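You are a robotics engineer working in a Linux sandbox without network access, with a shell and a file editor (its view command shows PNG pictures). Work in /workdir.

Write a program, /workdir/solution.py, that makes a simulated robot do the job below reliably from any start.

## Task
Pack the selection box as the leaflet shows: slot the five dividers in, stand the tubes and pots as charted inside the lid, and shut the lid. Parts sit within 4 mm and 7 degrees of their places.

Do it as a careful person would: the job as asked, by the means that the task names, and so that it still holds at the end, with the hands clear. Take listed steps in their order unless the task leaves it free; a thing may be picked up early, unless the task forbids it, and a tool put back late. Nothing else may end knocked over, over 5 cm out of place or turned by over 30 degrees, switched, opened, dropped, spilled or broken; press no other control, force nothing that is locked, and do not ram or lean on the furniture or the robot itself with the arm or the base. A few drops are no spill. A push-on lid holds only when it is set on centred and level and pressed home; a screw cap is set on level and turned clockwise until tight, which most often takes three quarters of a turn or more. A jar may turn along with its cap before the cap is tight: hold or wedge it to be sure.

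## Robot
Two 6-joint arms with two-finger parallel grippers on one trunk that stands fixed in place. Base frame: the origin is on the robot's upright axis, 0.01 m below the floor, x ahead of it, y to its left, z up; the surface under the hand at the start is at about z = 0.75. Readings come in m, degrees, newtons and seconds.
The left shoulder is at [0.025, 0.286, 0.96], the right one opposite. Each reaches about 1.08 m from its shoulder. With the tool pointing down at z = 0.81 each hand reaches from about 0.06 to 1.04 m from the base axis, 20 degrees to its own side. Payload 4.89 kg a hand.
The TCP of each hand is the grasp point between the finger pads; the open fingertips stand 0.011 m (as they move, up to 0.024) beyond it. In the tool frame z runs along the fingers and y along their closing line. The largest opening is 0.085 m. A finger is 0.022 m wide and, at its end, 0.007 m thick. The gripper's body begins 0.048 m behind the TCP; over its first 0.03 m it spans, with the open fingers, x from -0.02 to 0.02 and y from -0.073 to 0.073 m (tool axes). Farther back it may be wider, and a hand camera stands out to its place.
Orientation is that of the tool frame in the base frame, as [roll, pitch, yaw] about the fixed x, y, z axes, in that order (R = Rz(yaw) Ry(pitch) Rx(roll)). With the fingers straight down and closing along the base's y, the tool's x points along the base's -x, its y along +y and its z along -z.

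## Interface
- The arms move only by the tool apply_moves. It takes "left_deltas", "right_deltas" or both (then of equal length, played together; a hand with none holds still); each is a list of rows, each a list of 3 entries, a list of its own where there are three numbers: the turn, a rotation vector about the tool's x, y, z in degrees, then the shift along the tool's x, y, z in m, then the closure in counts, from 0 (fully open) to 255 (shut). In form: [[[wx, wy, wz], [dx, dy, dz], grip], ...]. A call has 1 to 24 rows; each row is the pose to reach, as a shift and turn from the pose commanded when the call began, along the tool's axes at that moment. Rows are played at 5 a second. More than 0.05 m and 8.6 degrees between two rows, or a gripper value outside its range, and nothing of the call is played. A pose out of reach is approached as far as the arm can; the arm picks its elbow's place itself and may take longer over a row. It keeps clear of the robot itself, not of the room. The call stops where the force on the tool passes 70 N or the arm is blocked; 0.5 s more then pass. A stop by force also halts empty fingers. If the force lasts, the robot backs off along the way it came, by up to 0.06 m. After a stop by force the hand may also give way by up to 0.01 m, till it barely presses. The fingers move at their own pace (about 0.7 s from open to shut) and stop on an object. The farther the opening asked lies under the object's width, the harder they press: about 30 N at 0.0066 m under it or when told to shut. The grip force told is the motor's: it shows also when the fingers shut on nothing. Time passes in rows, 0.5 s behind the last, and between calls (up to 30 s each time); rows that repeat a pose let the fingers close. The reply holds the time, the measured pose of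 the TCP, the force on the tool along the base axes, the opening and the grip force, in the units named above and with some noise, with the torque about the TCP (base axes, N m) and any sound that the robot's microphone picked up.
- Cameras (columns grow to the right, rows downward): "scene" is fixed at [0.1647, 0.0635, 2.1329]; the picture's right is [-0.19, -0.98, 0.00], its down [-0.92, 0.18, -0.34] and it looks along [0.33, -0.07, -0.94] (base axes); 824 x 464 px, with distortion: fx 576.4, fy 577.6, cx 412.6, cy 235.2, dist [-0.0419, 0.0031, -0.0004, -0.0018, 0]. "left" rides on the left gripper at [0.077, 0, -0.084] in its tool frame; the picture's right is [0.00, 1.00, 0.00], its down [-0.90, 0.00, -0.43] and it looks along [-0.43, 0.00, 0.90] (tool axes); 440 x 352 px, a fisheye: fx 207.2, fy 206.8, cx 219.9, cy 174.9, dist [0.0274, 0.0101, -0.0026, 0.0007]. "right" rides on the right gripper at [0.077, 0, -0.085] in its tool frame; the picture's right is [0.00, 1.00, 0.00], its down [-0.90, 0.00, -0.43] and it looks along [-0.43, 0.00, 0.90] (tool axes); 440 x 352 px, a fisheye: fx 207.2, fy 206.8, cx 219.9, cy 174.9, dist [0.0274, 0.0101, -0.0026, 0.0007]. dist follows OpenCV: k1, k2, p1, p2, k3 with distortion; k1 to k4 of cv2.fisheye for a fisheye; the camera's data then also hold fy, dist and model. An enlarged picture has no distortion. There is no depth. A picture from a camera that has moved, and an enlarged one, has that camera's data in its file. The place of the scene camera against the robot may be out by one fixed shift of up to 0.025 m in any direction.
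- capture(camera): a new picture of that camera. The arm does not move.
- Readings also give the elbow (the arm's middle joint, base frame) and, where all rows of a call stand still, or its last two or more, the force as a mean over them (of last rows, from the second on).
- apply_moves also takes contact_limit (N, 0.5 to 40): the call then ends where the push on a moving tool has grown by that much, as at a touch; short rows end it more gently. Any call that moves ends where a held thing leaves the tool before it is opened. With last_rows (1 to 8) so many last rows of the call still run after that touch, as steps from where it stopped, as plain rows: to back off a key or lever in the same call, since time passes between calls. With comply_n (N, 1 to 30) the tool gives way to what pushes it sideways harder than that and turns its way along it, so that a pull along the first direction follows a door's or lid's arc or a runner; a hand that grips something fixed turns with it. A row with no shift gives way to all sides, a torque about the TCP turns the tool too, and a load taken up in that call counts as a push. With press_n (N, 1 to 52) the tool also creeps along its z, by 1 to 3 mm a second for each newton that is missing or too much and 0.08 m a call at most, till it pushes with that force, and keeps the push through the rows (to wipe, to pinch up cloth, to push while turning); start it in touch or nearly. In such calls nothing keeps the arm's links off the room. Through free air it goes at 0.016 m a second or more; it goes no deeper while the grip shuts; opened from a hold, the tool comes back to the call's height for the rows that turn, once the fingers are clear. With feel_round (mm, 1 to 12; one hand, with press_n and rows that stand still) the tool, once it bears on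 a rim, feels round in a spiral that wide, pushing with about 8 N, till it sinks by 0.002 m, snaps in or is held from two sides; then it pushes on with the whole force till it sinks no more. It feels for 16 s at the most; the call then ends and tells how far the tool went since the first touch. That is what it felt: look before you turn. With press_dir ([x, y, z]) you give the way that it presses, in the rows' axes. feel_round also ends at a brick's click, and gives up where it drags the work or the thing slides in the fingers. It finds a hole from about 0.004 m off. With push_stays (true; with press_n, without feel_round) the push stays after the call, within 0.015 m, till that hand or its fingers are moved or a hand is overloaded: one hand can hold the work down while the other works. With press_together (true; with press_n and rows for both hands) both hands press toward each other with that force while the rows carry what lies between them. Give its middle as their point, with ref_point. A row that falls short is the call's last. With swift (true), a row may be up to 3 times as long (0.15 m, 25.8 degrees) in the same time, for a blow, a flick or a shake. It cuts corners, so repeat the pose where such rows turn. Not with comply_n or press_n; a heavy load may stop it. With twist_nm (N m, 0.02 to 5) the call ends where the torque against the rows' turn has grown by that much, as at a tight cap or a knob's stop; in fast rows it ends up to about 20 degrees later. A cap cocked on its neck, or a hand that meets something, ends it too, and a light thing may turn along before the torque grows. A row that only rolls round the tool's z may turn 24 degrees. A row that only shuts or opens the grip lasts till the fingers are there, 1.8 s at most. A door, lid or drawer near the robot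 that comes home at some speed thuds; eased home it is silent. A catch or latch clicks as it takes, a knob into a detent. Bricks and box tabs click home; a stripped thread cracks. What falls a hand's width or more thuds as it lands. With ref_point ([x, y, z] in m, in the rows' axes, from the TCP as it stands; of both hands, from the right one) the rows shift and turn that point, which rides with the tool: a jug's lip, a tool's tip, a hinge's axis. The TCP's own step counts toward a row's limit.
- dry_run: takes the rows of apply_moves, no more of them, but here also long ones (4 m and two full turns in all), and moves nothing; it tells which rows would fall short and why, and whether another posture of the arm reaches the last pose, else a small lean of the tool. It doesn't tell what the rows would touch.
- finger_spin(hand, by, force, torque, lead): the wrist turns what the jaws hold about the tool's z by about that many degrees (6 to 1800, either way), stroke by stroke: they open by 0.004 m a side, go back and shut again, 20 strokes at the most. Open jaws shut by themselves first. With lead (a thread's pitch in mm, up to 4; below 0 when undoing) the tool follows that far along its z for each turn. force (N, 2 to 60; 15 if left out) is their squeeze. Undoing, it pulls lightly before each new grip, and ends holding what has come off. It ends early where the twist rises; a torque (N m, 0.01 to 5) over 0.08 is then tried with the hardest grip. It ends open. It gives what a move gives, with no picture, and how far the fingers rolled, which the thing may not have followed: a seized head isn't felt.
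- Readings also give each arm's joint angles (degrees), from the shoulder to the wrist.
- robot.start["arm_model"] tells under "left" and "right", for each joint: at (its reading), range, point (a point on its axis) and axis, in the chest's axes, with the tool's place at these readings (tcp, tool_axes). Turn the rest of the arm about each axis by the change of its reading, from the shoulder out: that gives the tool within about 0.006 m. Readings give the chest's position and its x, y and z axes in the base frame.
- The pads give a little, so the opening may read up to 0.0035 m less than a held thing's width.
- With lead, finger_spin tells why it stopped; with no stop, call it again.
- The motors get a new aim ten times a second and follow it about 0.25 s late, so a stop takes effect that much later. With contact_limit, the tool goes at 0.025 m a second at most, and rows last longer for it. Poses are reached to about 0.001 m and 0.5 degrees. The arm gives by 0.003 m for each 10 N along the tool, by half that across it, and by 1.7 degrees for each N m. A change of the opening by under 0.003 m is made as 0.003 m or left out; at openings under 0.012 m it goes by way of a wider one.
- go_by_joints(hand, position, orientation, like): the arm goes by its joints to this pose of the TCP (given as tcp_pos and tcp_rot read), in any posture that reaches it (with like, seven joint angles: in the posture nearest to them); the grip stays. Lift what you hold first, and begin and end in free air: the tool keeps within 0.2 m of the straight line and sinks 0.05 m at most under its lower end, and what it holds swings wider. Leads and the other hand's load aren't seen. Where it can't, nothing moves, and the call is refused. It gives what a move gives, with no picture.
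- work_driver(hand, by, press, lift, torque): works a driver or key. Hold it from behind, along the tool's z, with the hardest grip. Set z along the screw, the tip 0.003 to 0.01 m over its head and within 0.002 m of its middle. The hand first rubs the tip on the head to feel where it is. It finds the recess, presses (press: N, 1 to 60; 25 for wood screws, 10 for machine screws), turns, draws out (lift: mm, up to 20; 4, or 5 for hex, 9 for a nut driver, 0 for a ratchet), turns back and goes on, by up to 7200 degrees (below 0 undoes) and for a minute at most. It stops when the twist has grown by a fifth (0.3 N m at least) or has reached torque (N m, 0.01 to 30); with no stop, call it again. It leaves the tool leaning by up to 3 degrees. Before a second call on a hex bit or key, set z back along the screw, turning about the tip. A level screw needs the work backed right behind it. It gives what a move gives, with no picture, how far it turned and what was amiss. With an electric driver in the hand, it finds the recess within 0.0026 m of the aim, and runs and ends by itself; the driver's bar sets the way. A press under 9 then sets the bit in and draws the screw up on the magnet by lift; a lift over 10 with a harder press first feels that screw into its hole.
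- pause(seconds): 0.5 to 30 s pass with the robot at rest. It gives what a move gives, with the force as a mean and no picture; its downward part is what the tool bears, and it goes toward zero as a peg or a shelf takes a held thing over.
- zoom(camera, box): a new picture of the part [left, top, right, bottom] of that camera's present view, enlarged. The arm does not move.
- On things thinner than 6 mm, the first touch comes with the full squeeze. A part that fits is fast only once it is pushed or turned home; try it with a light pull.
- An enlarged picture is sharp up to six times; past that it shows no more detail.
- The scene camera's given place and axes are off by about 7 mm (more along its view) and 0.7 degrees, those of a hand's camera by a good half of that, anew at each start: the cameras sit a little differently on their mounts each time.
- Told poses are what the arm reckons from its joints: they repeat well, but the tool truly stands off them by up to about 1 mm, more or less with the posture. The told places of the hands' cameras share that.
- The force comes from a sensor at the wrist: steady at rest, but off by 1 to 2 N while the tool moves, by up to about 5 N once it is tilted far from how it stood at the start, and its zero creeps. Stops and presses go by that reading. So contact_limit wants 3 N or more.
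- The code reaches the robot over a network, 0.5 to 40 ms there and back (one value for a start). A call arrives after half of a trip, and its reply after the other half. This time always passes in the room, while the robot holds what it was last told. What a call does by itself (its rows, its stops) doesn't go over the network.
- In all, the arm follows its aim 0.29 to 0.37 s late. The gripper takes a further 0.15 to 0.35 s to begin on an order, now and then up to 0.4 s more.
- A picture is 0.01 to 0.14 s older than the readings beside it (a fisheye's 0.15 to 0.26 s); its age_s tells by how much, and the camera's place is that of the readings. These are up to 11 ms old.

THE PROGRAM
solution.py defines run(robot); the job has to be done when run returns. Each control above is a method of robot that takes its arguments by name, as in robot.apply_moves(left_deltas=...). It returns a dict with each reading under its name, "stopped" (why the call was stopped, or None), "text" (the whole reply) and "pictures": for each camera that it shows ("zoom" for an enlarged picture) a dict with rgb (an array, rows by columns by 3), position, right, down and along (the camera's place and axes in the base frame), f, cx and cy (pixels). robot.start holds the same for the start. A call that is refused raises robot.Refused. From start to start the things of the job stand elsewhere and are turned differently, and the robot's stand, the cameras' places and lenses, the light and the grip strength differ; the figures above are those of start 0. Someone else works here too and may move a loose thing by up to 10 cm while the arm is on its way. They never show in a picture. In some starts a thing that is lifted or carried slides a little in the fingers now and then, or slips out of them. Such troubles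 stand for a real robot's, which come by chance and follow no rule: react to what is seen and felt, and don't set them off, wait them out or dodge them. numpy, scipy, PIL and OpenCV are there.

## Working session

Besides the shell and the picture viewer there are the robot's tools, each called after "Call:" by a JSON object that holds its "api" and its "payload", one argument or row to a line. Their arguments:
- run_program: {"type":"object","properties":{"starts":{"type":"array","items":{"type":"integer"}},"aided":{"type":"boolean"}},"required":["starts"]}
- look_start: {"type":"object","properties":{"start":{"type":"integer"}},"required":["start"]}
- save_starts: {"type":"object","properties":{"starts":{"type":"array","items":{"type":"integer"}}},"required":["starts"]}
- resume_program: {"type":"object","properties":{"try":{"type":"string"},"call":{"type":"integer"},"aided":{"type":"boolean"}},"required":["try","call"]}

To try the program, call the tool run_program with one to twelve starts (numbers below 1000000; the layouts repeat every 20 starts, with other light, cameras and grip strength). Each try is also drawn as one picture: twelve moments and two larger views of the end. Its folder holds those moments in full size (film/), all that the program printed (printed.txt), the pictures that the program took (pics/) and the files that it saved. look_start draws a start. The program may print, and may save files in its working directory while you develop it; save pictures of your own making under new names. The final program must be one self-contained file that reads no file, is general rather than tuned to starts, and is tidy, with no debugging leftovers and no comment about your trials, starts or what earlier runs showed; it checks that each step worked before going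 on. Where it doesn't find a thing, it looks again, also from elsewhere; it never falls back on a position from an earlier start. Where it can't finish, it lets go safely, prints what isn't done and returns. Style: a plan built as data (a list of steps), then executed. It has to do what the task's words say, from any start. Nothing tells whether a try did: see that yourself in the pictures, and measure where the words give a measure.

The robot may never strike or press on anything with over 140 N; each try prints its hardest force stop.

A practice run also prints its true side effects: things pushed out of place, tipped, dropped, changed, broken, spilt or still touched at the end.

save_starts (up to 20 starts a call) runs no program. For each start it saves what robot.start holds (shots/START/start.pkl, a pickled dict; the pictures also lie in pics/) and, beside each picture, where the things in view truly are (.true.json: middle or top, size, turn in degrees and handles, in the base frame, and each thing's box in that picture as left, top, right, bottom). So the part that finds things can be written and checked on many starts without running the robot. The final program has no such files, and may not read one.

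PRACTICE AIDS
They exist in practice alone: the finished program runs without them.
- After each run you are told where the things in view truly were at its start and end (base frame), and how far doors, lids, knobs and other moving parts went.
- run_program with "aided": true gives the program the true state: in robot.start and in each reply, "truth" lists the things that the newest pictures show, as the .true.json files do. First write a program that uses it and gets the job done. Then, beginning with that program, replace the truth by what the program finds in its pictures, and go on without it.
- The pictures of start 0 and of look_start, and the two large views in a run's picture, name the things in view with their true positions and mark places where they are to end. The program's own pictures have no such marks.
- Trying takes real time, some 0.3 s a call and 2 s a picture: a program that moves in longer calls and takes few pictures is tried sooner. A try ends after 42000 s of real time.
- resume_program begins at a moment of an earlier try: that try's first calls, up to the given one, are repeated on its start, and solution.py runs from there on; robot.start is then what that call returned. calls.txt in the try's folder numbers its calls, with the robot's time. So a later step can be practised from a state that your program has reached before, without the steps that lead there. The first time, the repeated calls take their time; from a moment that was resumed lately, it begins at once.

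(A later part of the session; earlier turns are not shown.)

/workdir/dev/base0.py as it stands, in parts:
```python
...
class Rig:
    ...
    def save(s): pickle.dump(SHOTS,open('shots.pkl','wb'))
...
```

Call:
{"api": "run_program", "payload": {
  "starts": [241,261,230,231,232,233,234,235,236,237,238,239]
}}

```text
start 241: the program ran to its end; ended at 811 s after 466 calls; force stops 0; side effects: none; picture: runs/050_start241/film.png
truly, at the start (base frame, m): selection box middle [0.779, -0.068, 0.762], turned -94.0 degrees; long divider middle [0.821, 0.214, 0.768], turned -84.0 degrees; short divider middle [0.723, 0.266, 0.768], turned 6.0 degrees; short divider middle [0.727, 0.226, 0.768], turned 6.0 degrees; short divider middle [0.731, 0.185, 0.768], turned 6.0 degrees; short divider middle [0.735, 0.144, 0.768], turned 6.0 degrees; green straw tube middle [0.845, -0.368, 0.768], turned -123.0 degrees; purple straw tube middle [0.649, -0.255, 0.768], turned 81.0 degrees; red straw tube middle [0.844, -0.258, 0.768], turned -89.0 degrees; orange straw tube middle [0.608, -0.327, 0.768], turned -92.0 degrees; yellow straw tube middle [0.924, -0.097, 0.768], turned 116.0 degrees; red sherbet pot middle [0.953, -0.163, 0.767], turned -124.0 degrees; orange sherbet pot middle [0.895, 0.095, 0.767], turned -71.0 degrees; yellow sherbet pot middle [0.992, -0.305, 0.767], turned -71.0 degrees; purple sherbet pot middle [0.653, -0.004, 0.767], turned -83.0 degrees; divider holder middle [0.759, 0.208, 0.754], turned -84.0 degrees
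truly, at the end (base frame, m): selection box middle [0.767, -0.072, 0.762], turned -91.0 degrees; long divider middle [0.767, -0.072, 0.764], turned -91.0 degrees; short divider middle [0.769, -0.002, 0.764], turned -2.0 degrees; short divider middle [0.768, -0.048, 0.764], turned -2.0 degrees; short divider middle [0.766, -0.095, 0.764], turned -1.0 degrees; short divider middle [0.766, -0.142, 0.764], turned -1.0 degrees; green straw tube middle [0.795, 0.023, 0.772], turned -65.0 degrees; purple straw tube middle [0.793, -0.025, 0.772], turned 79.0 degrees; red straw tube middle [0.791, -0.072, 0.772], turned -106.0 degrees; orange straw tube middle [0.791, -0.12, 0.772], turned -94.0 degrees; orange sherbet pot middle [0.746, -0.024, 0.771], turned -88.0 degrees; yellow sherbet pot middle [0.745, -0.072, 0.771], turned -71.0 degrees; purple sherbet pot middle [0.741, -0.165, 0.771], turned -84.0 degrees
truly, parts that move: selection box lid turns from 0 (shut) to 112 (open) degrees: 112 at the start, -0 to 112.8 on the way, -0 at the end
The box is packed and shut.

start 261: the program ran to its end; ended at 934 s after 501 calls; force stops 0; side effects: none; picture: runs/050_start261/film.png
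truly, at the start (base frame, m): selection box middle [0.779, -0.068, 0.763], turned -94.0 degrees; long divider middle [0.821, 0.214, 0.769], turned -84.0 degrees; short divider middle [0.723, 0.266, 0.769], turned 6.0 degrees; short divider middle [0.727, 0.226, 0.769], turned 6.0 degrees; short divider middle [0.731, 0.185, 0.769], turned 6.0 degrees; short divider middle [0.735, 0.144, 0.769], turned 6.0 degrees; green straw tube middle [0.845, -0.368, 0.769], turned -123.0 degrees; purple straw tube middle [0.649, -0.255, 0.769], turned 81.0 degrees; red straw tube middle [0.844, -0.258, 0.769], turned -89.0 degrees; orange straw tube middle [0.608, -0.327, 0.769], turned -92.0 degrees; yellow straw tube middle [0.924, -0.097, 0.769], turned 116.0 degrees; red sherbet pot middle [0.953, -0.163, 0.768], turned -124.0 degrees; orange sherbet pot middle [0.895, 0.095, 0.768], turned -71.0 degrees; yellow sherbet pot middle [0.992, -0.305, 0.768], turned -71.0 degrees; purple sherbet pot middle [0.653, -0.004, 0.768], turned -83.0 degrees; divider holder middle [0.759, 0.208, 0.755], turned -84.0 degrees
truly, at the end (base frame, m): selection box middle [0.779, -0.074, 0.763], turned -94.0 degrees; long divider middle [0.778, -0.075, 0.765], turned -95.0 degrees; short divider middle [0.784, -0.004, 0.765], turned -4.0 degrees; short divider middle [0.78, -0.051, 0.765], turned -4.0 degrees; short divider middle [0.777, -0.098, 0.765], turned -4.0 degrees; short divider middle [0.773, -0.145, 0.765], turned -5.0 degrees; green straw tube middle [0.807, 0.017, 0.773], turned -67.0 degrees; purple straw tube middle [0.805, -0.029, 0.773], turned 78.0 degrees; red straw tube middle [0.801, -0.076, 0.773], turned -108.0 degrees; orange straw tube middle [0.798, -0.124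, 0.773], turned -96.0 degrees; orange sherbet pot middle [0.758, -0.026, 0.772], turned -75.0 degrees; yellow sherbet pot middle [0.754, -0.073, 0.772], turned -76.0 degrees; purple sherbet pot middle [0.747, -0.166, 0.772], turned -104.0 degrees
truly, parts that move: selection box lid turns from 0 (shut) to 112 (open) degrees: 112 at the start, -0 to 125 on the way, -0 at the end
fill cell 4 of the back row: the fingers missed the orange tube
The box is packed and shut.

start 230: the program ran to its end; ended at 723 s after 425 calls; force stops 0; side effects: none; picture: runs/050_start230/film.png
truly, at the start (base frame, m): selection box middle [0.569, 0.046, 0.765], turned -171.0 degrees; long divider middle [0.564, 0.321, 0.771], turned -56.0 degrees; short divider middle [0.454, 0.321, 0.771], turned 34.0 degrees; short divider middle [0.476, 0.287, 0.771], turned 34.0 degrees; short divider middle [0.499, 0.253, 0.771], turned 34.0 degrees; short divider middle [0.522, 0.219, 0.771], turned 34.0 degrees; green straw tube middle [0.658, -0.221, 0.771], turned -16.0 degrees; purple straw tube middle [0.827, -0.22, 0.771], turned 64.0 degrees; red straw tube middle [0.83, -0.157, 0.771], turned 49.0 degrees; orange straw tube middle [0.595, -0.145, 0.771], turned 127.0 degrees; yellow straw tube middle [0.797, 0.015, 0.771], turned 84.0 degrees; red sherbet pot middle [0.697, -0.114, 0.771], turned 144.0 degrees; orange sherbet pot middle [0.511, -0.111, 0.771], turned 83.0 degrees; yellow sherbet pot middle [0.556, -0.212, 0.771], turned 159.0 degrees; green sherbet pot middle [0.619, -0.07, 0.771], turned -56.0 degrees; purple sherbet pot middle [0.742, 0.033, 0.771], turned -28.0 degrees
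truly, at the end (base frame, m): selection box middle [0.57, 0.045, 0.765], turned -171.0 degrees; long divider middle [0.57, 0.045, 0.767], turned 9.0 degrees; short divider middle [0.64, 0.056, 0.767], turned 99.0 degrees; short divider middle [0.594, 0.049, 0.767], turned 99.0 degrees; short divider middle [0.547, 0.041, 0.767], turned 99.0 degrees; short divider middle [0.501, 0.034, 0.767], turned 99.0 degrees; green straw tube middle [0.666, 0.038, 0.775], turned -23.0 degrees; purple straw tube middle [0.62, 0.028, 0.775], turned 59.0 degrees; red straw tube middle [0.573, 0.021, 0.775], turned 44.0 degrees; orange straw tube middle [0.528, 0.015, 0.775], turned 136.0 degrees; yellow straw tube middle [0.482, 0.007, 0.775], turned 81.0 degrees; red sherbet pot middle [0.659, 0.083, 0.775], turned 136.0 degrees; yellow sherbet pot middle [0.567, 0.068, 0.775], turned 169.0 degrees; purple sherbet pot middle [0.473, 0.054, 0.775], turned -34.0 degrees; teal t-shirt middle [0.567, 0.753, 0.752], its own corners (two of the hem, then the upper outer ends) [[0.306, 0.571, 0.751], [0.307, 0.936, 0.752], [0.695, 1.027, 0.752], [0.693, 0.478, 0.752]], the middle of its top edge [0.79, 0.752, 0.751], 100% lying open
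The box is packed and shut.

start 231: the program ran to its end; ended at 739 s after 424 calls; force stops 0; side effects: none; picture: runs/050_start231/film.png
truly, at the start (base frame, m): selection box middle [0.773, 0.111, 0.753], turned -90.0 degrees; long divider middle [0.856, 0.36, 0.759], turned -77.0 degrees; short divider middle [0.753, 0.401, 0.759], turned 13.0 degrees; short divider middle [0.762, 0.361, 0.759], turned 13.0 degrees; short divider middle [0.771, 0.321, 0.759], turned 13.0 degrees; short divider middle [0.78, 0.28, 0.759], turned 13.0 degrees; green straw tube middle [0.929, -0.093, 0.759], turned -53.0 degrees; purple straw tube middle [0.941, 0.188, 0.759], turned 14.0 degrees; red straw tube middle [0.836, -0.082, 0.759], turned 72.0 degrees; orange straw tube middle [0.648, -0.048, 0.759], turned 116.0 degrees; yellow straw tube middle [1.009, -0.117, 0.759], turned -9.0 degrees; red sherbet pot middle [0.901, 0.13, 0.759], turned -136.0 degrees; orange sherbet pot middle [0.748, -0.082, 0.759], turned 51.0 degrees; yellow sherbet pot middle [0.898, -0.015, 0.759], turned -98.0 degrees; green sherbet pot middle [0.667, 0.041, 0.759], turned 133.0 degrees; purple sherbet pot middle [0.594, -0.185, 0.759], turned -56.0 degrees
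truly, at the end (base frame, m): selection box middle [0.774, 0.11, 0.753], turned -90.0 degrees; long divider middle [0.774, 0.11, 0.755], turned -90.0 degrees; short divider middle [0.773, 0.18, 0.755], turned 0.0 degrees; short divider middle [0.774, 0.133, 0.755], turned 0.0 degrees; short divider middle [0.774, 0.087, 0.755], turned 0.0 degrees; short divider middle [0.774, 0.04, 0.755], turned 1.0 degrees; green straw tube middle [0.796, 0.204, 0.763], turned -67.0 degrees; red straw tube middle [0.795, 0.111, 0.763], turned 72.0 degrees; orange straw tube middle [0.797, 0.063, 0.763], turned 117.0 degrees; orange sherbet pot middle [0.751, 0.157, 0.763], turned 52.0 degrees; green sherbet pot middle [0.75, 0.063, 0.763], turned 133.0 degrees; purple sherbet pot middle [0.75, 0.016, 0.763], turned -41.0 degrees
The box is packed and shut.

start 232: the program ran to its end; ended at 887 s after 518 calls; force stops 0; side effects: none; picture: runs/050_start232/film.png
truly, at the start (base frame, m): selection box middle [0.701, 0.163, 0.754], turned -83.0 degrees; long divider middle [0.689, 0.441, 0.76], turned -102.0 degrees; short divider middle [0.611, 0.52, 0.76], turned -12.0 degrees; short divider middle [0.603, 0.48, 0.76], turned -12.0 degrees; short divider middle [0.594, 0.44, 0.76], turned -12.0 degrees; short divider middle [0.586, 0.4, 0.76], turned -12.0 degrees; green straw tube middle [0.571, 0.101, 0.76], turned 5.0 degrees; purple straw tube middle [0.873, -0.082, 0.76], turned 37.0 degrees; orange straw tube middle [0.607, -0.116, 0.76], turned -23.0 degrees; yellow straw tube middle [0.689, -0.155, 0.76], turned 166.0 degrees; red sherbet pot middle [0.511, 0.073, 0.759], turned 168.0 degrees; orange sherbet pot middle [0.814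, 0.0, 0.759], turned 157.0 degrees; yellow sherbet pot middle [0.739, 0.005, 0.759], turned -88.0 degrees; green sherbet pot middle [0.444, -0.081, 0.759], turned 128.0 degrees; purple sherbet pot middle [0.812, -0.137, 0.759], turned 172.0 degrees; divider holder middle [0.628, 0.454, 0.746], turned -102.0 degrees
truly, at the end (base frame, m): selection box middle [0.701, 0.163, 0.754], turned -83.0 degrees; long divider middle [0.701, 0.164, 0.756], turned -83.0 degrees; short divider middle [0.692, 0.233, 0.756], turned 7.0 degrees; short divider middle [0.711, 0.094, 0.756], turned 7.0 degrees; short divider middle [0.698, 0.187, 0.756], turned 7.0 degrees; short divider middle [0.704, 0.141, 0.756], turned 7.0 degrees; green straw tube middle [0.713, 0.26, 0.764], turned 13.0 degrees; purple straw tube middle [0.719, 0.213, 0.764], turned 59.0 degrees; orange straw tube middle [0.731, 0.12, 0.764], turned -1.0 degrees; yellow straw tube middle [0.736, 0.073, 0.764], turned 142.0 degrees; red sherbet pot middle [0.667, 0.254, 0.763], turned 175.0 degrees; orange sherbet pot middle [0.673, 0.209, 0.763], turned 167.0 degrees; yellow sherbet pot middle [0.677, 0.161, 0.763], turned -95.0 degrees; green sherbet pot middle [0.684, 0.114, 0.763], turned 135.0 degrees; purple sherbet pot middle [0.69, 0.068, 0.763], turned -174.0 degrees
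truly, parts that move: selection box lid turns from 0 (shut) to 112 (open) degrees: 113.4 at the start, -0 to 114.3 on the way, -0 at the end
slot in the long divider: the long divider slipped out of the fingers
slot in short divider 2: the short divider slipped out of the fingers
fill cell 1 of the back row: the green tube slipped out of the fingers
fill cell 4 of the back row: the orange tube slipped out of the fingers
The box is packed and shut.

start 233: the program ran to its end; ended at 730 s after 430 calls; force stops 0; side effects: none; picture: runs/050_start233/film.png
truly, at the start (base frame, m): selection box middle [0.81, -0.246, 0.764], turned 83.0 degrees; long divider middle [0.902, 0.038, 0.77], turned -125.0 degrees; short divider middle [0.863, 0.142, 0.77], turned -35.0 degrees; short divider middle [0.839, 0.108, 0.77], turned -35.0 degrees; short divider middle [0.815, 0.075, 0.77], turned -35.0 degrees; short divider middle [0.791, 0.041, 0.77], turned -35.0 degrees; green straw tube middle [0.76, -0.44, 0.77], turned 163.0 degrees; purple straw tube middle [0.497, -0.233, 0.77], turned 32.0 degrees; red straw tube middle [0.446, -0.433, 0.77], turned 106.0 degrees; orange straw tube middle [0.47, -0.366, 0.77], turned 156.0 degrees; yellow straw tube middle [0.706, -0.486, 0.77], turned 59.0 degrees; red sherbet pot middle [0.635, -0.268, 0.77], turned -47.0 degrees; orange sherbet pot middle [0.692, -0.188, 0.77], turned 8.0 degrees; yellow sherbet pot middle [0.659, -0.351, 0.77], turned -77.0 degrees; green sherbet pot middle [0.827, -0.428, 0.77], turned -65.0 degrees; purple sherbet pot middle [0.61, -0.08, 0.77], turned 161.0 degrees
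truly, at the end (base frame, m): selection box middle [0.81, -0.246, 0.764], turned 83.0 degrees; long divider middle [0.81, -0.246, 0.766], turned -97.0 degrees; short divider middle [0.801, -0.315, 0.766], turned -7.0 degrees; short divider middle [0.807, -0.269, 0.766], turned 172.0 degrees; short divider middle [0.813, -0.222, 0.766], turned -7.0 degrees; short divider middle [0.818, -0.176, 0.766], turned -7.0 degrees; green straw tube middle [0.773, -0.335, 0.774], turned 155.0 degrees; purple straw tube middle [0.781, -0.288, 0.774], turned 25.0 degrees; red straw tube middle [0.786, -0.242, 0.774], turned 85.0 degrees; orange straw tube middle [0.791, -0.196, 0.774], turned 149.0 degrees; yellow straw tube middle [0.798, -0.15, 0.774], turned 52.0 degrees; red sherbet pot middle [0.821, -0.341, 0.774], turned -54.0 degrees; orange sherbet pot middle [0.828, -0.294, 0.774], turned -29.0 degrees; yellow sherbet pot middle [0.834, -0.248, 0.774], turned -54.0 degrees; green sherbet pot middle [0.839, -0.202, 0.774], turned -72.0 degrees; purple sherbet pot middle [0.845, -0.156, 0.774], turned 154.0 degrees
The box is packed and shut.

start 234: the program ran to its end; ended at 700 s after 414 calls; force stops 0; side effects: none; picture: runs/050_start234/film.png
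truly, at the start (base frame, m): selection box middle [0.649, -0.015, 0.751], turned -3.0 degrees; long divider middle [0.83, 0.171, 0.757], turned -79.0 degrees; short divider middle [0.728, 0.214, 0.757], turned 11.0 degrees; short divider middle [0.736, 0.174, 0.757], turned 11.0 degrees; short divider middle [0.744, 0.134, 0.757], turned 11.0 degrees; short divider middle [0.751, 0.093, 0.757], turned 11.0 degrees; green straw tube middle [0.533, -0.106, 0.757], turned -153.0 degrees; purple straw tube middle [0.697, -0.152, 0.757], turned 92.0 degrees; red straw tube middle [0.88, -0.039, 0.757], turned -15.0 degrees; orange straw tube middle [0.568, -0.319, 0.757], turned -160.0 degrees; yellow straw tube middle [0.641, -0.29, 0.757], turned 120.0 degrees; red sherbet pot middle [0.689, -0.234, 0.757], turned -132.0 degrees; orange sherbet pot middle [0.646, -0.364, 0.757], turned -148.0 degrees; yellow sherbet pot middle [0.923, -0.343, 0.757], turned -129.0 degrees; green sherbet pot middle [0.836, -0.289, 0.757], turned -28.0 degrees; purple sherbet pot middle [0.798, -0.416, 0.757], turned 105.0 degrees
truly, at the end (base frame, m): selection box middle [0.649, -0.014, 0.751], turned -2.0 degrees; long divider middle [0.649, -0.014, 0.753], turned -2.0 degrees; short divider middle [0.579, -0.011, 0.753], turned 88.0 degrees; short divider middle [0.626, -0.013, 0.753], turned 88.0 degrees; short divider middle [0.673, -0.014, 0.753], turned -92.0 degrees; short divider middle [0.72, -0.016, 0.753], turned -92.0 degrees; green straw tube middle [0.556, 0.013, 0.761], turned -156.0 degrees; purple straw tube middle [0.603, 0.011, 0.761], turned 90.0 degrees; orange straw tube middle [0.697, 0.008, 0.761], turned -163.0 degrees; yellow straw tube middle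 [0.744, 0.005, 0.761], turned 118.0 degrees; red sherbet pot middle [0.555, -0.033, 0.761], turned -135.0 degrees; orange sherbet pot middle [0.602, -0.036, 0.761], turned -149.0 degrees; yellow sherbet pot middle [0.648, -0.037, 0.761], turned -131.0 degrees; green sherbet pot middle [0.695, -0.039, 0.761], turned -30.0 degrees; purple sherbet pot middle [0.742, -0.041, 0.761], turned 103.0 degrees
The box is packed and shut.

start 235: the program ran to its end; ended at 662 s after 399 calls; force stops 0; side effects: none; picture: runs/050_start235/film.png
truly, at the start (base frame, m): selection box middle [0.773, -0.093, 0.756], turned 82.0 degrees; long divider middle [0.882, 0.214, 0.762], turned -83.0 degrees; short divider middle [0.783, 0.265, 0.762], turned 7.0 degrees; short divider middle [0.788, 0.224, 0.762], turned 7.0 degrees; short divider middle [0.793, 0.183, 0.762], turned 7.0 degrees; short divider middle [0.798, 0.143, 0.762], turned 7.0 degrees; green straw tube middle [0.6, -0.007, 0.762], turned -152.0 degrees; purple straw tube middle [0.814, -0.36, 0.762], turned -10.0 degrees; red straw tube middle [0.898, -0.051, 0.762], turned 38.0 degrees; orange straw tube middle [0.938, -0.298, 0.762], turned -27.0 degrees; yellow straw tube middle [0.777, -0.265, 0.762], turned 68.0 degrees; red sherbet pot middle [0.897, -0.191, 0.761], turned -12.0 degrees; orange sherbet pot middle [0.559, -0.155, 0.761], turned -2.0 degrees; yellow sherbet pot middle [0.878, -0.357, 0.761], turned 119.0 degrees; green sherbet pot middle [0.598, -0.242, 0.761], turned -95.0 degrees; purple sherbet pot middle [0.643, -0.158, 0.761], turned -76.0 degrees
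truly, at the end (base frame, m): selection box middle [0.774, -0.093, 0.756], turned 82.0 degrees; long divider middle [0.775, -0.093, 0.758], turned -98.0 degrees; short divider middle [0.765, -0.163, 0.758], turned 172.0 degrees; short divider middle [0.772, -0.116, 0.758], turned -8.0 degrees; short divider middle [0.778, -0.07, 0.758], turned -8.0 degrees; short divider middle [0.784, -0.023, 0.758], turned -8.0 degrees; green straw tube middle [0.739, -0.182, 0.766], turned -145.0 degrees; purple straw tube middle [0.745, -0.136, 0.766], turned -3.0 degrees; orange straw tube middle [0.758, -0.043, 0.766], turned -20.0 degrees; yellow straw tube middle [0.764, 0.003, 0.766], turned 75.0 degrees; red sherbet pot middle [0.785, -0.188, 0.765], turned -5.0 degrees; orange sherbet pot middle [0.791, -0.142, 0.765], turned 6.0 degrees; yellow sherbet pot middle [0.797, -0.095, 0.765], turned 111.0 degrees; green sherbet pot middle [0.805, -0.05, 0.765], turned -87.0 degrees; purple sherbet pot middle [0.811, -0.003, 0.765], turned -114.0 degrees
The box is packed and shut.

start 236: the program ran to its end; ended at 676 s after 404 calls; force stops 0; side effects: none; picture: runs/050_start236/film.png
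truly, at the start (base frame, m): selection box middle [0.708, 0.041, 0.752], turned 98.0 degrees; long divider middle [0.666, 0.311, 0.758], turned -88.0 degrees; short divider middle [0.572, 0.369, 0.758], turned 2.0 degrees; short divider middle [0.574, 0.328, 0.758], turned 2.0 degrees; short divider middle [0.575, 0.287, 0.758], turned 2.0 degrees; short divider middle [0.577, 0.246, 0.758], turned 2.0 degrees; green straw tube middle [0.447, -0.198, 0.758], turned -104.0 degrees; purple straw tube middle [0.821, -0.078, 0.758], turned -37.0 degrees; red straw tube middle [0.62, -0.331, 0.758], turned 52.0 degrees; orange straw tube middle [0.56, 0.065, 0.758], turned 37.0 degrees; yellow straw tube middle [0.757, -0.207, 0.758], turned 52.0 degrees; red sherbet pot middle [0.618, -0.224, 0.757], turned -173.0 degrees; orange sherbet pot middle [0.58, -0.099, 0.757], turned -136.0 degrees; yellow sherbet pot middle [0.819, -0.206, 0.757], turned -92.0 degrees; green sherbet pot middle [0.832, -0.009, 0.757], turned -16.0 degrees; purple sherbet pot middle [0.819, -0.139, 0.757], turned 49.0 degrees
truly, at the end (base frame, m): selection box middle [0.707, 0.046, 0.752], turned 98.0 degrees; long divider middle [0.706, 0.046, 0.754], turned -82.0 degrees; short divider middle [0.715, -0.024, 0.754], turned 8.0 degrees; short divider middle [0.71, 0.022, 0.754], turned 8.0 degrees; short divider middle [0.703, 0.069, 0.754], turned 8.0 degrees; short divider middle [0.697, 0.116, 0.754], turned 8.0 degrees; green straw tube middle [0.695, -0.05, 0.762], turned -111.0 degrees; purple straw tube middle [0.689, -0.003, 0.762], turned -44.0 degrees; red straw tube middle [0.683, 0.043, 0.762], turned 12.0 degrees; orange straw tube middle [0.677, 0.088, 0.762], turned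 59.0 degrees; yellow straw tube middle [0.671, 0.136, 0.762], turned 60.0 degrees; red sherbet pot middle [0.742, -0.044, 0.761], turned -165.0 degrees; orange sherbet pot middle [0.736, 0.003, 0.761], turned -128.0 degrees; yellow sherbet pot middle [0.73, 0.049, 0.761], turned -84.0 degrees; green sherbet pot middle [0.723, 0.096, 0.761], turned -23.0 degrees; purple sherbet pot middle [0.718, 0.142, 0.761], turned 57.0 degrees
The box is packed and shut.

start 237: the program ran to its end; ended at 720 s after 413 calls; force stops 0; side effects: none; picture: runs/050_start237/film.png
truly, at the start (base frame, m): selection box middle [0.626, 0.074, 0.751], turned -79.0 degrees; long divider middle [0.721, 0.319, 0.757], turned -91.0 degrees; short divider middle [0.631, 0.382, 0.757], turned -1.0 degrees; short divider middle [0.63, 0.341, 0.757], turned -1.0 degrees; short divider middle [0.629, 0.3, 0.757], turned -1.0 degrees; short divider middle [0.628, 0.259, 0.757], turned -1.0 degrees; green straw tube middle [0.511, 0.008, 0.757], turned -91.0 degrees; purple straw tube middle [0.586, -0.161, 0.757], turned 23.0 degrees; red straw tube middle [0.755, -0.259, 0.757], turned -68.0 degrees; orange straw tube middle [0.687, -0.229, 0.757], turned -16.0 degrees; yellow straw tube middle [0.74, -0.085, 0.757], turned -57.0 degrees; red sherbet pot middle [0.601, -0.274, 0.756], turned 38.0 degrees; yellow sherbet pot middle [0.816, -0.089, 0.756], turned -162.0 degrees; green sherbet pot middle [0.646, -0.121, 0.756], turned -118.0 degrees; purple sherbet pot middle [0.787, 0.104, 0.756], turned -127.0 degrees; selection box lid middle [0.707, 0.09, 0.805], turned to 112.0 degrees (shut 0.0, open 112.0)
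truly, at the end (base frame, m): selection box middle [0.626, 0.073, 0.751], turned -79.0 degrees; long divider middle [0.626, 0.073, 0.753], turned -79.0 degrees; short divider middle [0.612, 0.142, 0.753], turned 12.0 degrees; short divider middle [0.621, 0.096, 0.753], turned 11.0 degrees; short divider middle [0.63, 0.05, 0.753], turned 11.0 degrees; short divider middle [0.64, 0.003, 0.753], turned 11.0 degrees; green straw tube middle [0.63, 0.168, 0.761], turned -94.0 degrees; purple straw tube middle [0.64, 0.124, 0.761], turned 19.0 degrees; red straw tube middle [0.649, 0.077, 0.761], turned -88.0 degrees; orange straw tube middle [0.658, 0.031, 0.761], turned -19.0 degrees; yellow straw tube middle [0.667, -0.015, 0.761], turned -76.0 degrees; red sherbet pot middle [0.585, 0.16, 0.76], turned -11.0 degrees; yellow sherbet pot middle [0.603, 0.069, 0.76], turned -166.0 degrees; green sherbet pot middle [0.612, 0.022, 0.76], turned -121.0 degrees; teal t-shirt middle [0.491, 0.725, 0.737], its own corners (two of the hem, then the upper outer ends) [[0.256, 0.512, 0.737], [0.21, 0.874, 0.737], [0.582, 1.014, 0.737], [0.651, 0.469, 0.737]], the middle of its top edge [0.713, 0.754, 0.736], 100% lying open
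truly, parts that move: selection box lid turns from 0 (shut) to 112 (open) degrees: 112 at the start, -0 to 112.8 on the way, -0 at the end
The box is packed and shut.

start 238: the program ran to its end; ended at 786 s after 476 calls; force stops 0; side effects: none; picture: runs/050_start238/film.png
truly, at the start (base frame, m): selection box middle [0.723, 0.232, 0.756], turned -82.0 degrees; long divider middle [0.744, 0.489, 0.762], turned -109.0 degrees; short divider middle [0.678, 0.577, 0.762], turned -19.0 degrees; short divider middle [0.664, 0.539, 0.762], turned -19.0 degrees; short divider middle [0.651, 0.5, 0.762], turned -19.0 degrees; short divider middle [0.637, 0.461, 0.762], turned -19.0 degrees; green straw tube middle [0.577, -0.03, 0.762], turned 15.0 degrees; red straw tube middle [0.9, 0.057, 0.762], turned 26.0 degrees; orange straw tube middle [1.058, 0.114, 0.762], turned -136.0 degrees; yellow straw tube middle [0.604, 0.248, 0.762], turned 12.0 degrees; red sherbet pot middle [0.665, -0.014, 0.762], turned -100.0 degrees; orange sherbet pot middle [0.822, 0.005, 0.762], turned -146.0 degrees; yellow sherbet pot middle [0.802, 0.074, 0.762], turned 75.0 degrees; green sherbet pot middle [0.577, 0.182, 0.762], turned 90.0 degrees; purple sherbet pot middle [0.859, -0.07, 0.762], turned -13.0 degrees; powder hopper middle [0.855, -0.221, 0.778], turned 13.0 degrees
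truly, at the end (base frame, m): selection box middle [0.722, 0.24, 0.756], turned -82.0 degrees; long divider middle [0.721, 0.24, 0.758], turned -82.0 degrees; short divider middle [0.712, 0.31, 0.758], turned 8.0 degrees; short divider middle [0.718, 0.264, 0.758], turned 8.0 degrees; short divider middle [0.724, 0.217, 0.758], turned 7.0 degrees; short divider middle [0.73, 0.17, 0.758], turned 7.0 degrees; green straw tube middle [0.73, 0.338, 0.766], turned 23.0 degrees; red straw tube middle [0.743, 0.243, 0.766], turned 18.0 degrees; yellow straw tube middle [0.755, 0.15, 0.766], turned 18.0 degrees; red sherbet pot middle [0.684, 0.33, 0.766], turned -92.0 degrees; orange sherbet pot middle [0.69, 0.283, 0.766], turned -137.0 degrees; yellow sherbet pot middle [0.697, 0.237, 0.766], turned 97.0 degrees; green sherbet pot middle [0.702, 0.19, 0.766], turned 96.0 degrees; purple sherbet pot middle [0.709, 0.143, 0.766], turned -11.0 degrees; teal t-shirt middle [0.504, 0.875, 0.742], its own corners (two of the hem, then the upper outer ends) [[0.294, 0.638, 0.742], [0.209, 0.992, 0.743], [0.564, 1.172, 0.743], [0.691, 0.638, 0.743]], the middle of its top edge [0.722, 0.927, 0.742], 100% lying open
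truly, parts that move: selection box lid turns from 0 (shut) to 112 (open) degrees: 112 at the start, -0 to 125 on the way, -0 at the end
The box is packed and shut.

start 239: the program ran to its end; ended at 770 s after 436 calls; force stops 0; side effects: none; picture: runs/050_start239/film.png
truly, at the start (base frame, m): selection box middle [0.635, -0.1, 0.75], turned -92.0 degrees; long divider middle [0.704, 0.176, 0.756], turned -73.0 degrees; short divider middle [0.598, 0.208, 0.756], turned 17.0 degrees; short divider middle [0.61, 0.168, 0.756], turned 17.0 degrees; short divider middle [0.622, 0.129, 0.756], turned 17.0 degrees; short divider middle [0.634, 0.09, 0.756], turned 17.0 degrees; green straw tube middle [0.74, -0.388, 0.756], turned 122.0 degrees; red straw tube middle [0.537, -0.046, 0.756], turned 139.0 degrees; orange straw tube middle [0.425, -0.26, 0.756], turned -73.0 degrees; red sherbet pot middle [0.658, -0.331, 0.756], turned 58.0 degrees; orange sherbet pot middle [0.596, -0.371, 0.756], turned -27.0 degrees; yellow sherbet pot middle [0.532, -0.229, 0.756], turned -10.0 degrees; green sherbet pot middle [0.579, -0.293, 0.756], turned -106.0 degrees; purple sherbet pot middle [0.805, -0.213, 0.756], turned 40.0 degrees; powder hopper middle [0.672, -0.536, 0.772], turned 0.0 degrees; divider holder middle [0.645, 0.158, 0.742], turned -73.0 degrees
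truly, at the end (base frame, m): selection box middle [0.636, -0.098, 0.75], turned -92.0 degrees; long divider middle [0.636, -0.098, 0.752], turned -92.0 degrees; short divider middle [0.637, -0.028, 0.752], turned -2.0 degrees; short divider middle [0.636, -0.075, 0.752], turned -2.0 degrees; short divider middle [0.635, -0.121, 0.752], turned -1.0 degrees; short divider middle [0.634, -0.168, 0.752], turned -2.0 degrees; green straw tube middle [0.661, -0.005, 0.76], turned 59.0 degrees; red straw tube middle [0.658, -0.098, 0.76], turned 143.0 degrees; orange straw tube middle [0.657, -0.145, 0.76], turned -73.0 degrees; red sherbet pot middle [0.615, -0.004, 0.76], turned 55.0 degrees; orange sherbet pot middle [0.613, -0.051, 0.76], turned -29.0 degrees; yellow sherbet pot middle [0.612, -0.098, 0.76], turned -14.0 degrees; green sherbet pot middle [0.61, -0.146, 0.76], turned -111.0 degrees; purple sherbet pot middle [0.609, -0.192, 0.76], turned 38.0 degrees; teal t-shirt middle [0.596, 0.613, 0.737], its own corners (two of the hem, then the upper outer ends) [[0.335, 0.433, 0.736], [0.338, 0.798, 0.737], [0.726, 0.887, 0.737], [0.721, 0.338, 0.737]], the middle of its top edge [0.82, 0.611, 0.736], 100% lying open
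truly, parts that move: selection box lid turns from 0 (shut) to 112 (open) degrees: 112 at the start, -0 to 112.9 on the way, -0 at the end
The box is packed and shut.
```

```bash
cd /workdir && cp solution.py dev/final_d.py && grep -n "^CELL\|^PITCH\|^SLOT\|^COLUMN\|^ROW" src/*.py; cat > /tmp/c.py <<'E'
import numpy as np
D={
241:"767 -72 -91|767 -72;769 -2;768 -48;766 -95;766 -142|tg 795 23;tp 793 -25;tr 791 -72;to 791 -120;po 746 -24;py 745 -72;pp 741 -165",
261:"779 -74 -94|778 -75;784 -4;780 -51;777 -98;773 -145|tg 807 17;tp 805 -29;tr 801 -76;to 798 -124;po 758 -26;py 754 -73;pp 747 -166",
230:"570 45 -171|570 45;640 56;594 49;547 41;501 34|tg 666 38;tp 620 28;tr 573 21;to 528 15;ty 482 7;pr 659 83;py 567 68;pp 473 54",
231:"774 110 -90|774 110;773 180;774 133;774 87;774 40|tg 796 204;tr 795 111;to 797 63;po 751 157;pg 750 63;pp 750 16",
232:"701 163 -83|701 164;692 233;711 94;698 187;704 141|tg 713 260;tp 719 213;to 731 120;ty 736 73;pr 667 254;po 673 209;py 677 161;pg 684 114;pp 690 68",
233:"810 -246 83|810 -246;801 -315;807 -269;813 -222;818 -176|tg 773 -335;tp 781 -288;tr 786 -242;to 791 -196;ty 798 -150;pr 821 -341;po 828 -294;py 834 -248;pg 839 -202;pp 845 -156",
234:"649 -14 -2|649 -14;579 -11;626 -13;673 -14;720 -16|tg 556 13;tp 603 11;to 697 8;ty 744 5;pr 555 -33;po 602 -36;py 648 -37;pg 695 -39;pp 742 -41",
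235:"774 -93 82|775 -93;765 -163;772 -116;778 -70;784 -23|tg 739 -182;tp 745 -136;to 758 -43;ty 764 3;pr 785 -188;po 791 -142;py 797 -95;pg 805 -50;pp 811 -3",
236:"707 46 98|706 46;715 -24;710 22;703 69;697 116|tg 695 -50;tp 689 -3;tr 683 43;to 677 88;ty 671 136;pr 742 -44;po 736 3;py 730 49;pg 723 96;pp 718 142",
237:"626 73 -79|626 73;612 142;621 96;630 50;640 3|tg 630 168;tp 640 124;tr 649 77;to 658 31;ty 667 -15;pr 585 160;py 603 69;pg 612 22",
238:"722 240 -82|721 240;712 310;718 264;724 217;730 170|tg 730 338;tr 743 243;ty 755 150;pr 684 330;po 690 283;py 697 237;pg 702 190;pp 709 143",
239:"636 -98 -92|636 -98;637 -28;636 -75;635 -121;634 -168|tg 661 -5;tr 658 -98;to 657 -145;pr 615 -4;po 613 -51;py 612 -98;pg 610 -146;pp 609 -192"}
P=46.8;R=23.4
cell={k:((i-2)*P,R) for i,k in enumerate("tg tp tr to ty".split())}|{k:((i-2)*P,-R) for i,k in enumerate("pr po py pg pp".split())}
for s,t in D.items():
    b,d,w=t.split('|'); bx,by,a=map(float,b.split()); a=np.radians(a)
    M=np.array([[np.cos(a),np.sin(a)],[-np.sin(a),np.cos(a)]]); L=lambda x,y:M@(float(x)-bx,float(y)-by)
    de=[min(np.hypot(*(L(*x.split())-(c*P,0))) for c in (0,-1.5,-.5,.5,1.5)) for x in d.split(';')]
    we=[np.hypot(*(L(*x.split()[1:])-cell[x.split()[0]])) for x in w.split(';')]
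    print(s,'dividers max %.1f mm; sweets max %.1f mm of %d listed'%(max(de),max(we),len(we)))
E
python3 /tmp/c.py; python3 -c "
from PIL import Image
import glob,os,numpy as np
m=Image.new('RGB',(6*300,4*300))
for i,s in enumerate([241,261]+list(range(230,240))):
    fs=sorted(glob.glob(f'runs/050_start{s}/pics/*zoom.png'), key=lambda p:int(os.path.basename(p).split('_')[0]))
    def sc(f):
        a=np.asarray(Image.open(f).convert('HSV')).astype(int); h,S,V=a[...,0],a[...,1],a[...,2]
        return ((S>150)&(V>70)&(h>30)&(h<48)).mean()*((S>100)&(V>50)&(h>180)&(h<205)).mean()
    f=max(fs[-4:],key=sc)
    for k,g in enumerate((f,fs[-1])):
        m.paste(Image.open(g).convert('RGB').resize((300,300)),(((2*i+k)%6)*300,((2*i+k)//6)*300))
m.save('/tmp/m2.png')
"
```

```text
src/10_geometry.py:18:PITCH, RIB = 0.0468, 0.005
241 dividers max 0.8 mm; sweets max 3.5 mm of 7 listed
261 dividers max 1.5 mm; sweets max 2.1 mm of 7 listed
230 dividers max 1.0 mm; sweets max 1.5 mm of 8 listed
231 dividers max 1.0 mm; sweets max 2.6 mm of 6 listed
232 dividers max 1.6 mm; sweets max 2.6 mm of 9 listed
233 dividers max 0.8 mm; sweets max 2.6 mm of 10 listed
234 dividers max 1.0 mm; sweets max 1.3 mm of 9 listed
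235 dividers max 1.3 mm; sweets max 1.3 mm of 9 listed
236 dividers max 1.8 mm; sweets max 1.9 mm of 10 listed
237 dividers max 1.2 mm; sweets max 1.7 mm of 8 listed
238 dividers max 1.8 mm; sweets max 3.4 mm of 8 listed
239 dividers max 1.5 mm; sweets max 2.3 mm of 8 listed
```

View /tmp/m2.png

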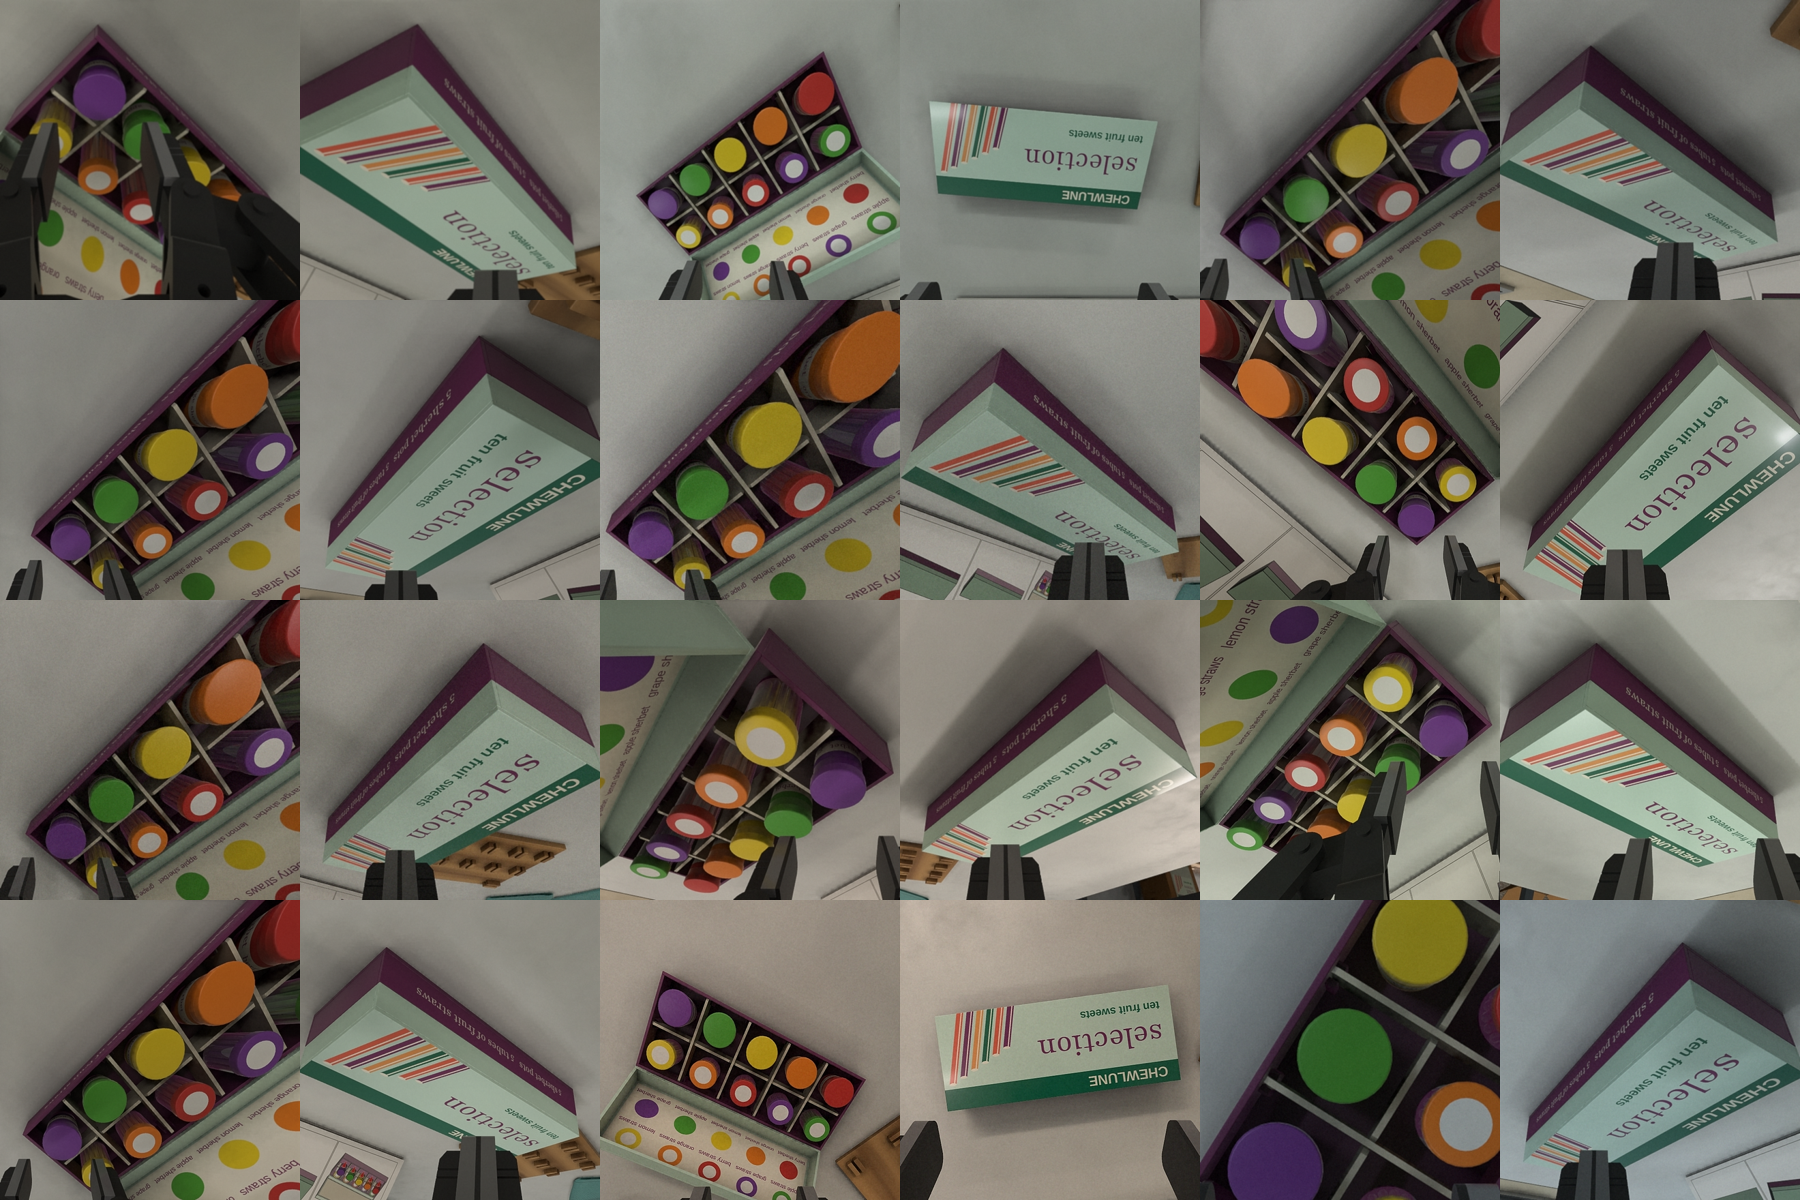

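```bash
cd /workdir && cmp solution.py runs/050_start239/solution.py && echo same; grep -nE "dbg|open\(|pickle|truth|TODO|trial|start [0-9]" solution.py; grep -n "^import\|^from\|print(" solution.py; tail -62 solution.py
```

```text
same
5:import itertools
6:import math
7:from dataclasses import dataclass, replace
8:from typing import Callable
10:import cv2
11:import numpy as np
12:from scipy.optimize import least_squares
13:from scipy.spatial.distance import cdist
14:from scipy.spatial.transform import Rotation
2083:            print(f"{step.name}: {trouble}")
2095:    print("Not done: " + "; ".join(step.name for step in undone) if undone else "The box is packed and shut.")

    def clear_hands(self):
        """Parks both arms; a load that found no better spot is first set down where it is."""
        for arm in self.arms:
            if arm.load:
                start = arm.aim
                arm.feel(shift(z=self.table - start[2, 3]) @ start, 4, 0.005)
                arm.let_go()
                arm.move(start, stride=0.015)
        for arm in self.arms:
            self.park(arm)


# ---------------------------------------------------------------- the plan

@dataclass
class Step:
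    name: str
    action: Callable
    arguments: tuple = ()
    attempts: int = 10
    vital: bool = True      # whether the later steps depend on it


def make_plan(packer):
    plan = [Step("find the leaflet", packer.find_leaflet),
            Step("find the box", packer.find_box),
            Step("calibrate the right camera", packer.calibrate, (packer.arms[1],)),
            Step("calibrate the left camera", packer.calibrate, (packer.arms[0],)),
            Step("find the dividers", packer.find_holder),
            Step("read the chart in the lid", packer.read_chart),
            Step("find the tubes and pots", packer.find_sweets),
            Step("slot in the long divider", packer.slot_divider, (LONG_HALF, shift(z=BOX_FLOOR)))]
    plan += [Step(f"slot in short divider {k + 1}", packer.slot_divider,
                  (SHORT_HALF, shift((k - 1.5) * PITCH, 0, BOX_FLOOR) @ turn("z", 90))) for k in range(4)]
    plan += [Step(f"fill cell {column + 3} of the {name} row", packer.fill_cell, (row, column))
             for row, name in ((1, "back"), (-1, "front")) for column in range(-2, 3)]
    return plan + [Step("check the packing", packer.inspect, attempts=2, vital=False),
                   Step("shut the lid", packer.shut_lid, attempts=2),
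                   Step("slide the box back", packer.slide_back, attempts=1, vital=False)]


def attempt(step, refusal):
    """Carries a step out, again if it goes wrong; returns whether it worked."""
    for _ in range(step.attempts):
        try:
            step.action(*step.arguments)
            return True
        except (Trouble, refusal) as trouble:
            print(f"{step.name}: {trouble}")
    return False


def run(robot):
    packer = Packer(robot)
    plan, undone = make_plan(packer), []
    for step in plan:
        if any(failed.vital for failed in undone) or not attempt(step, robot.Refused):
            undone.append(step)
    for step in (Step("set down what is held", packer.unload), Step("clear the hands", packer.clear_hands)):
        attempt(step, robot.Refused)
    print("Not done: " + "; ".join(step.name for step in undone) if undone else "The box is packed and shut.")
```

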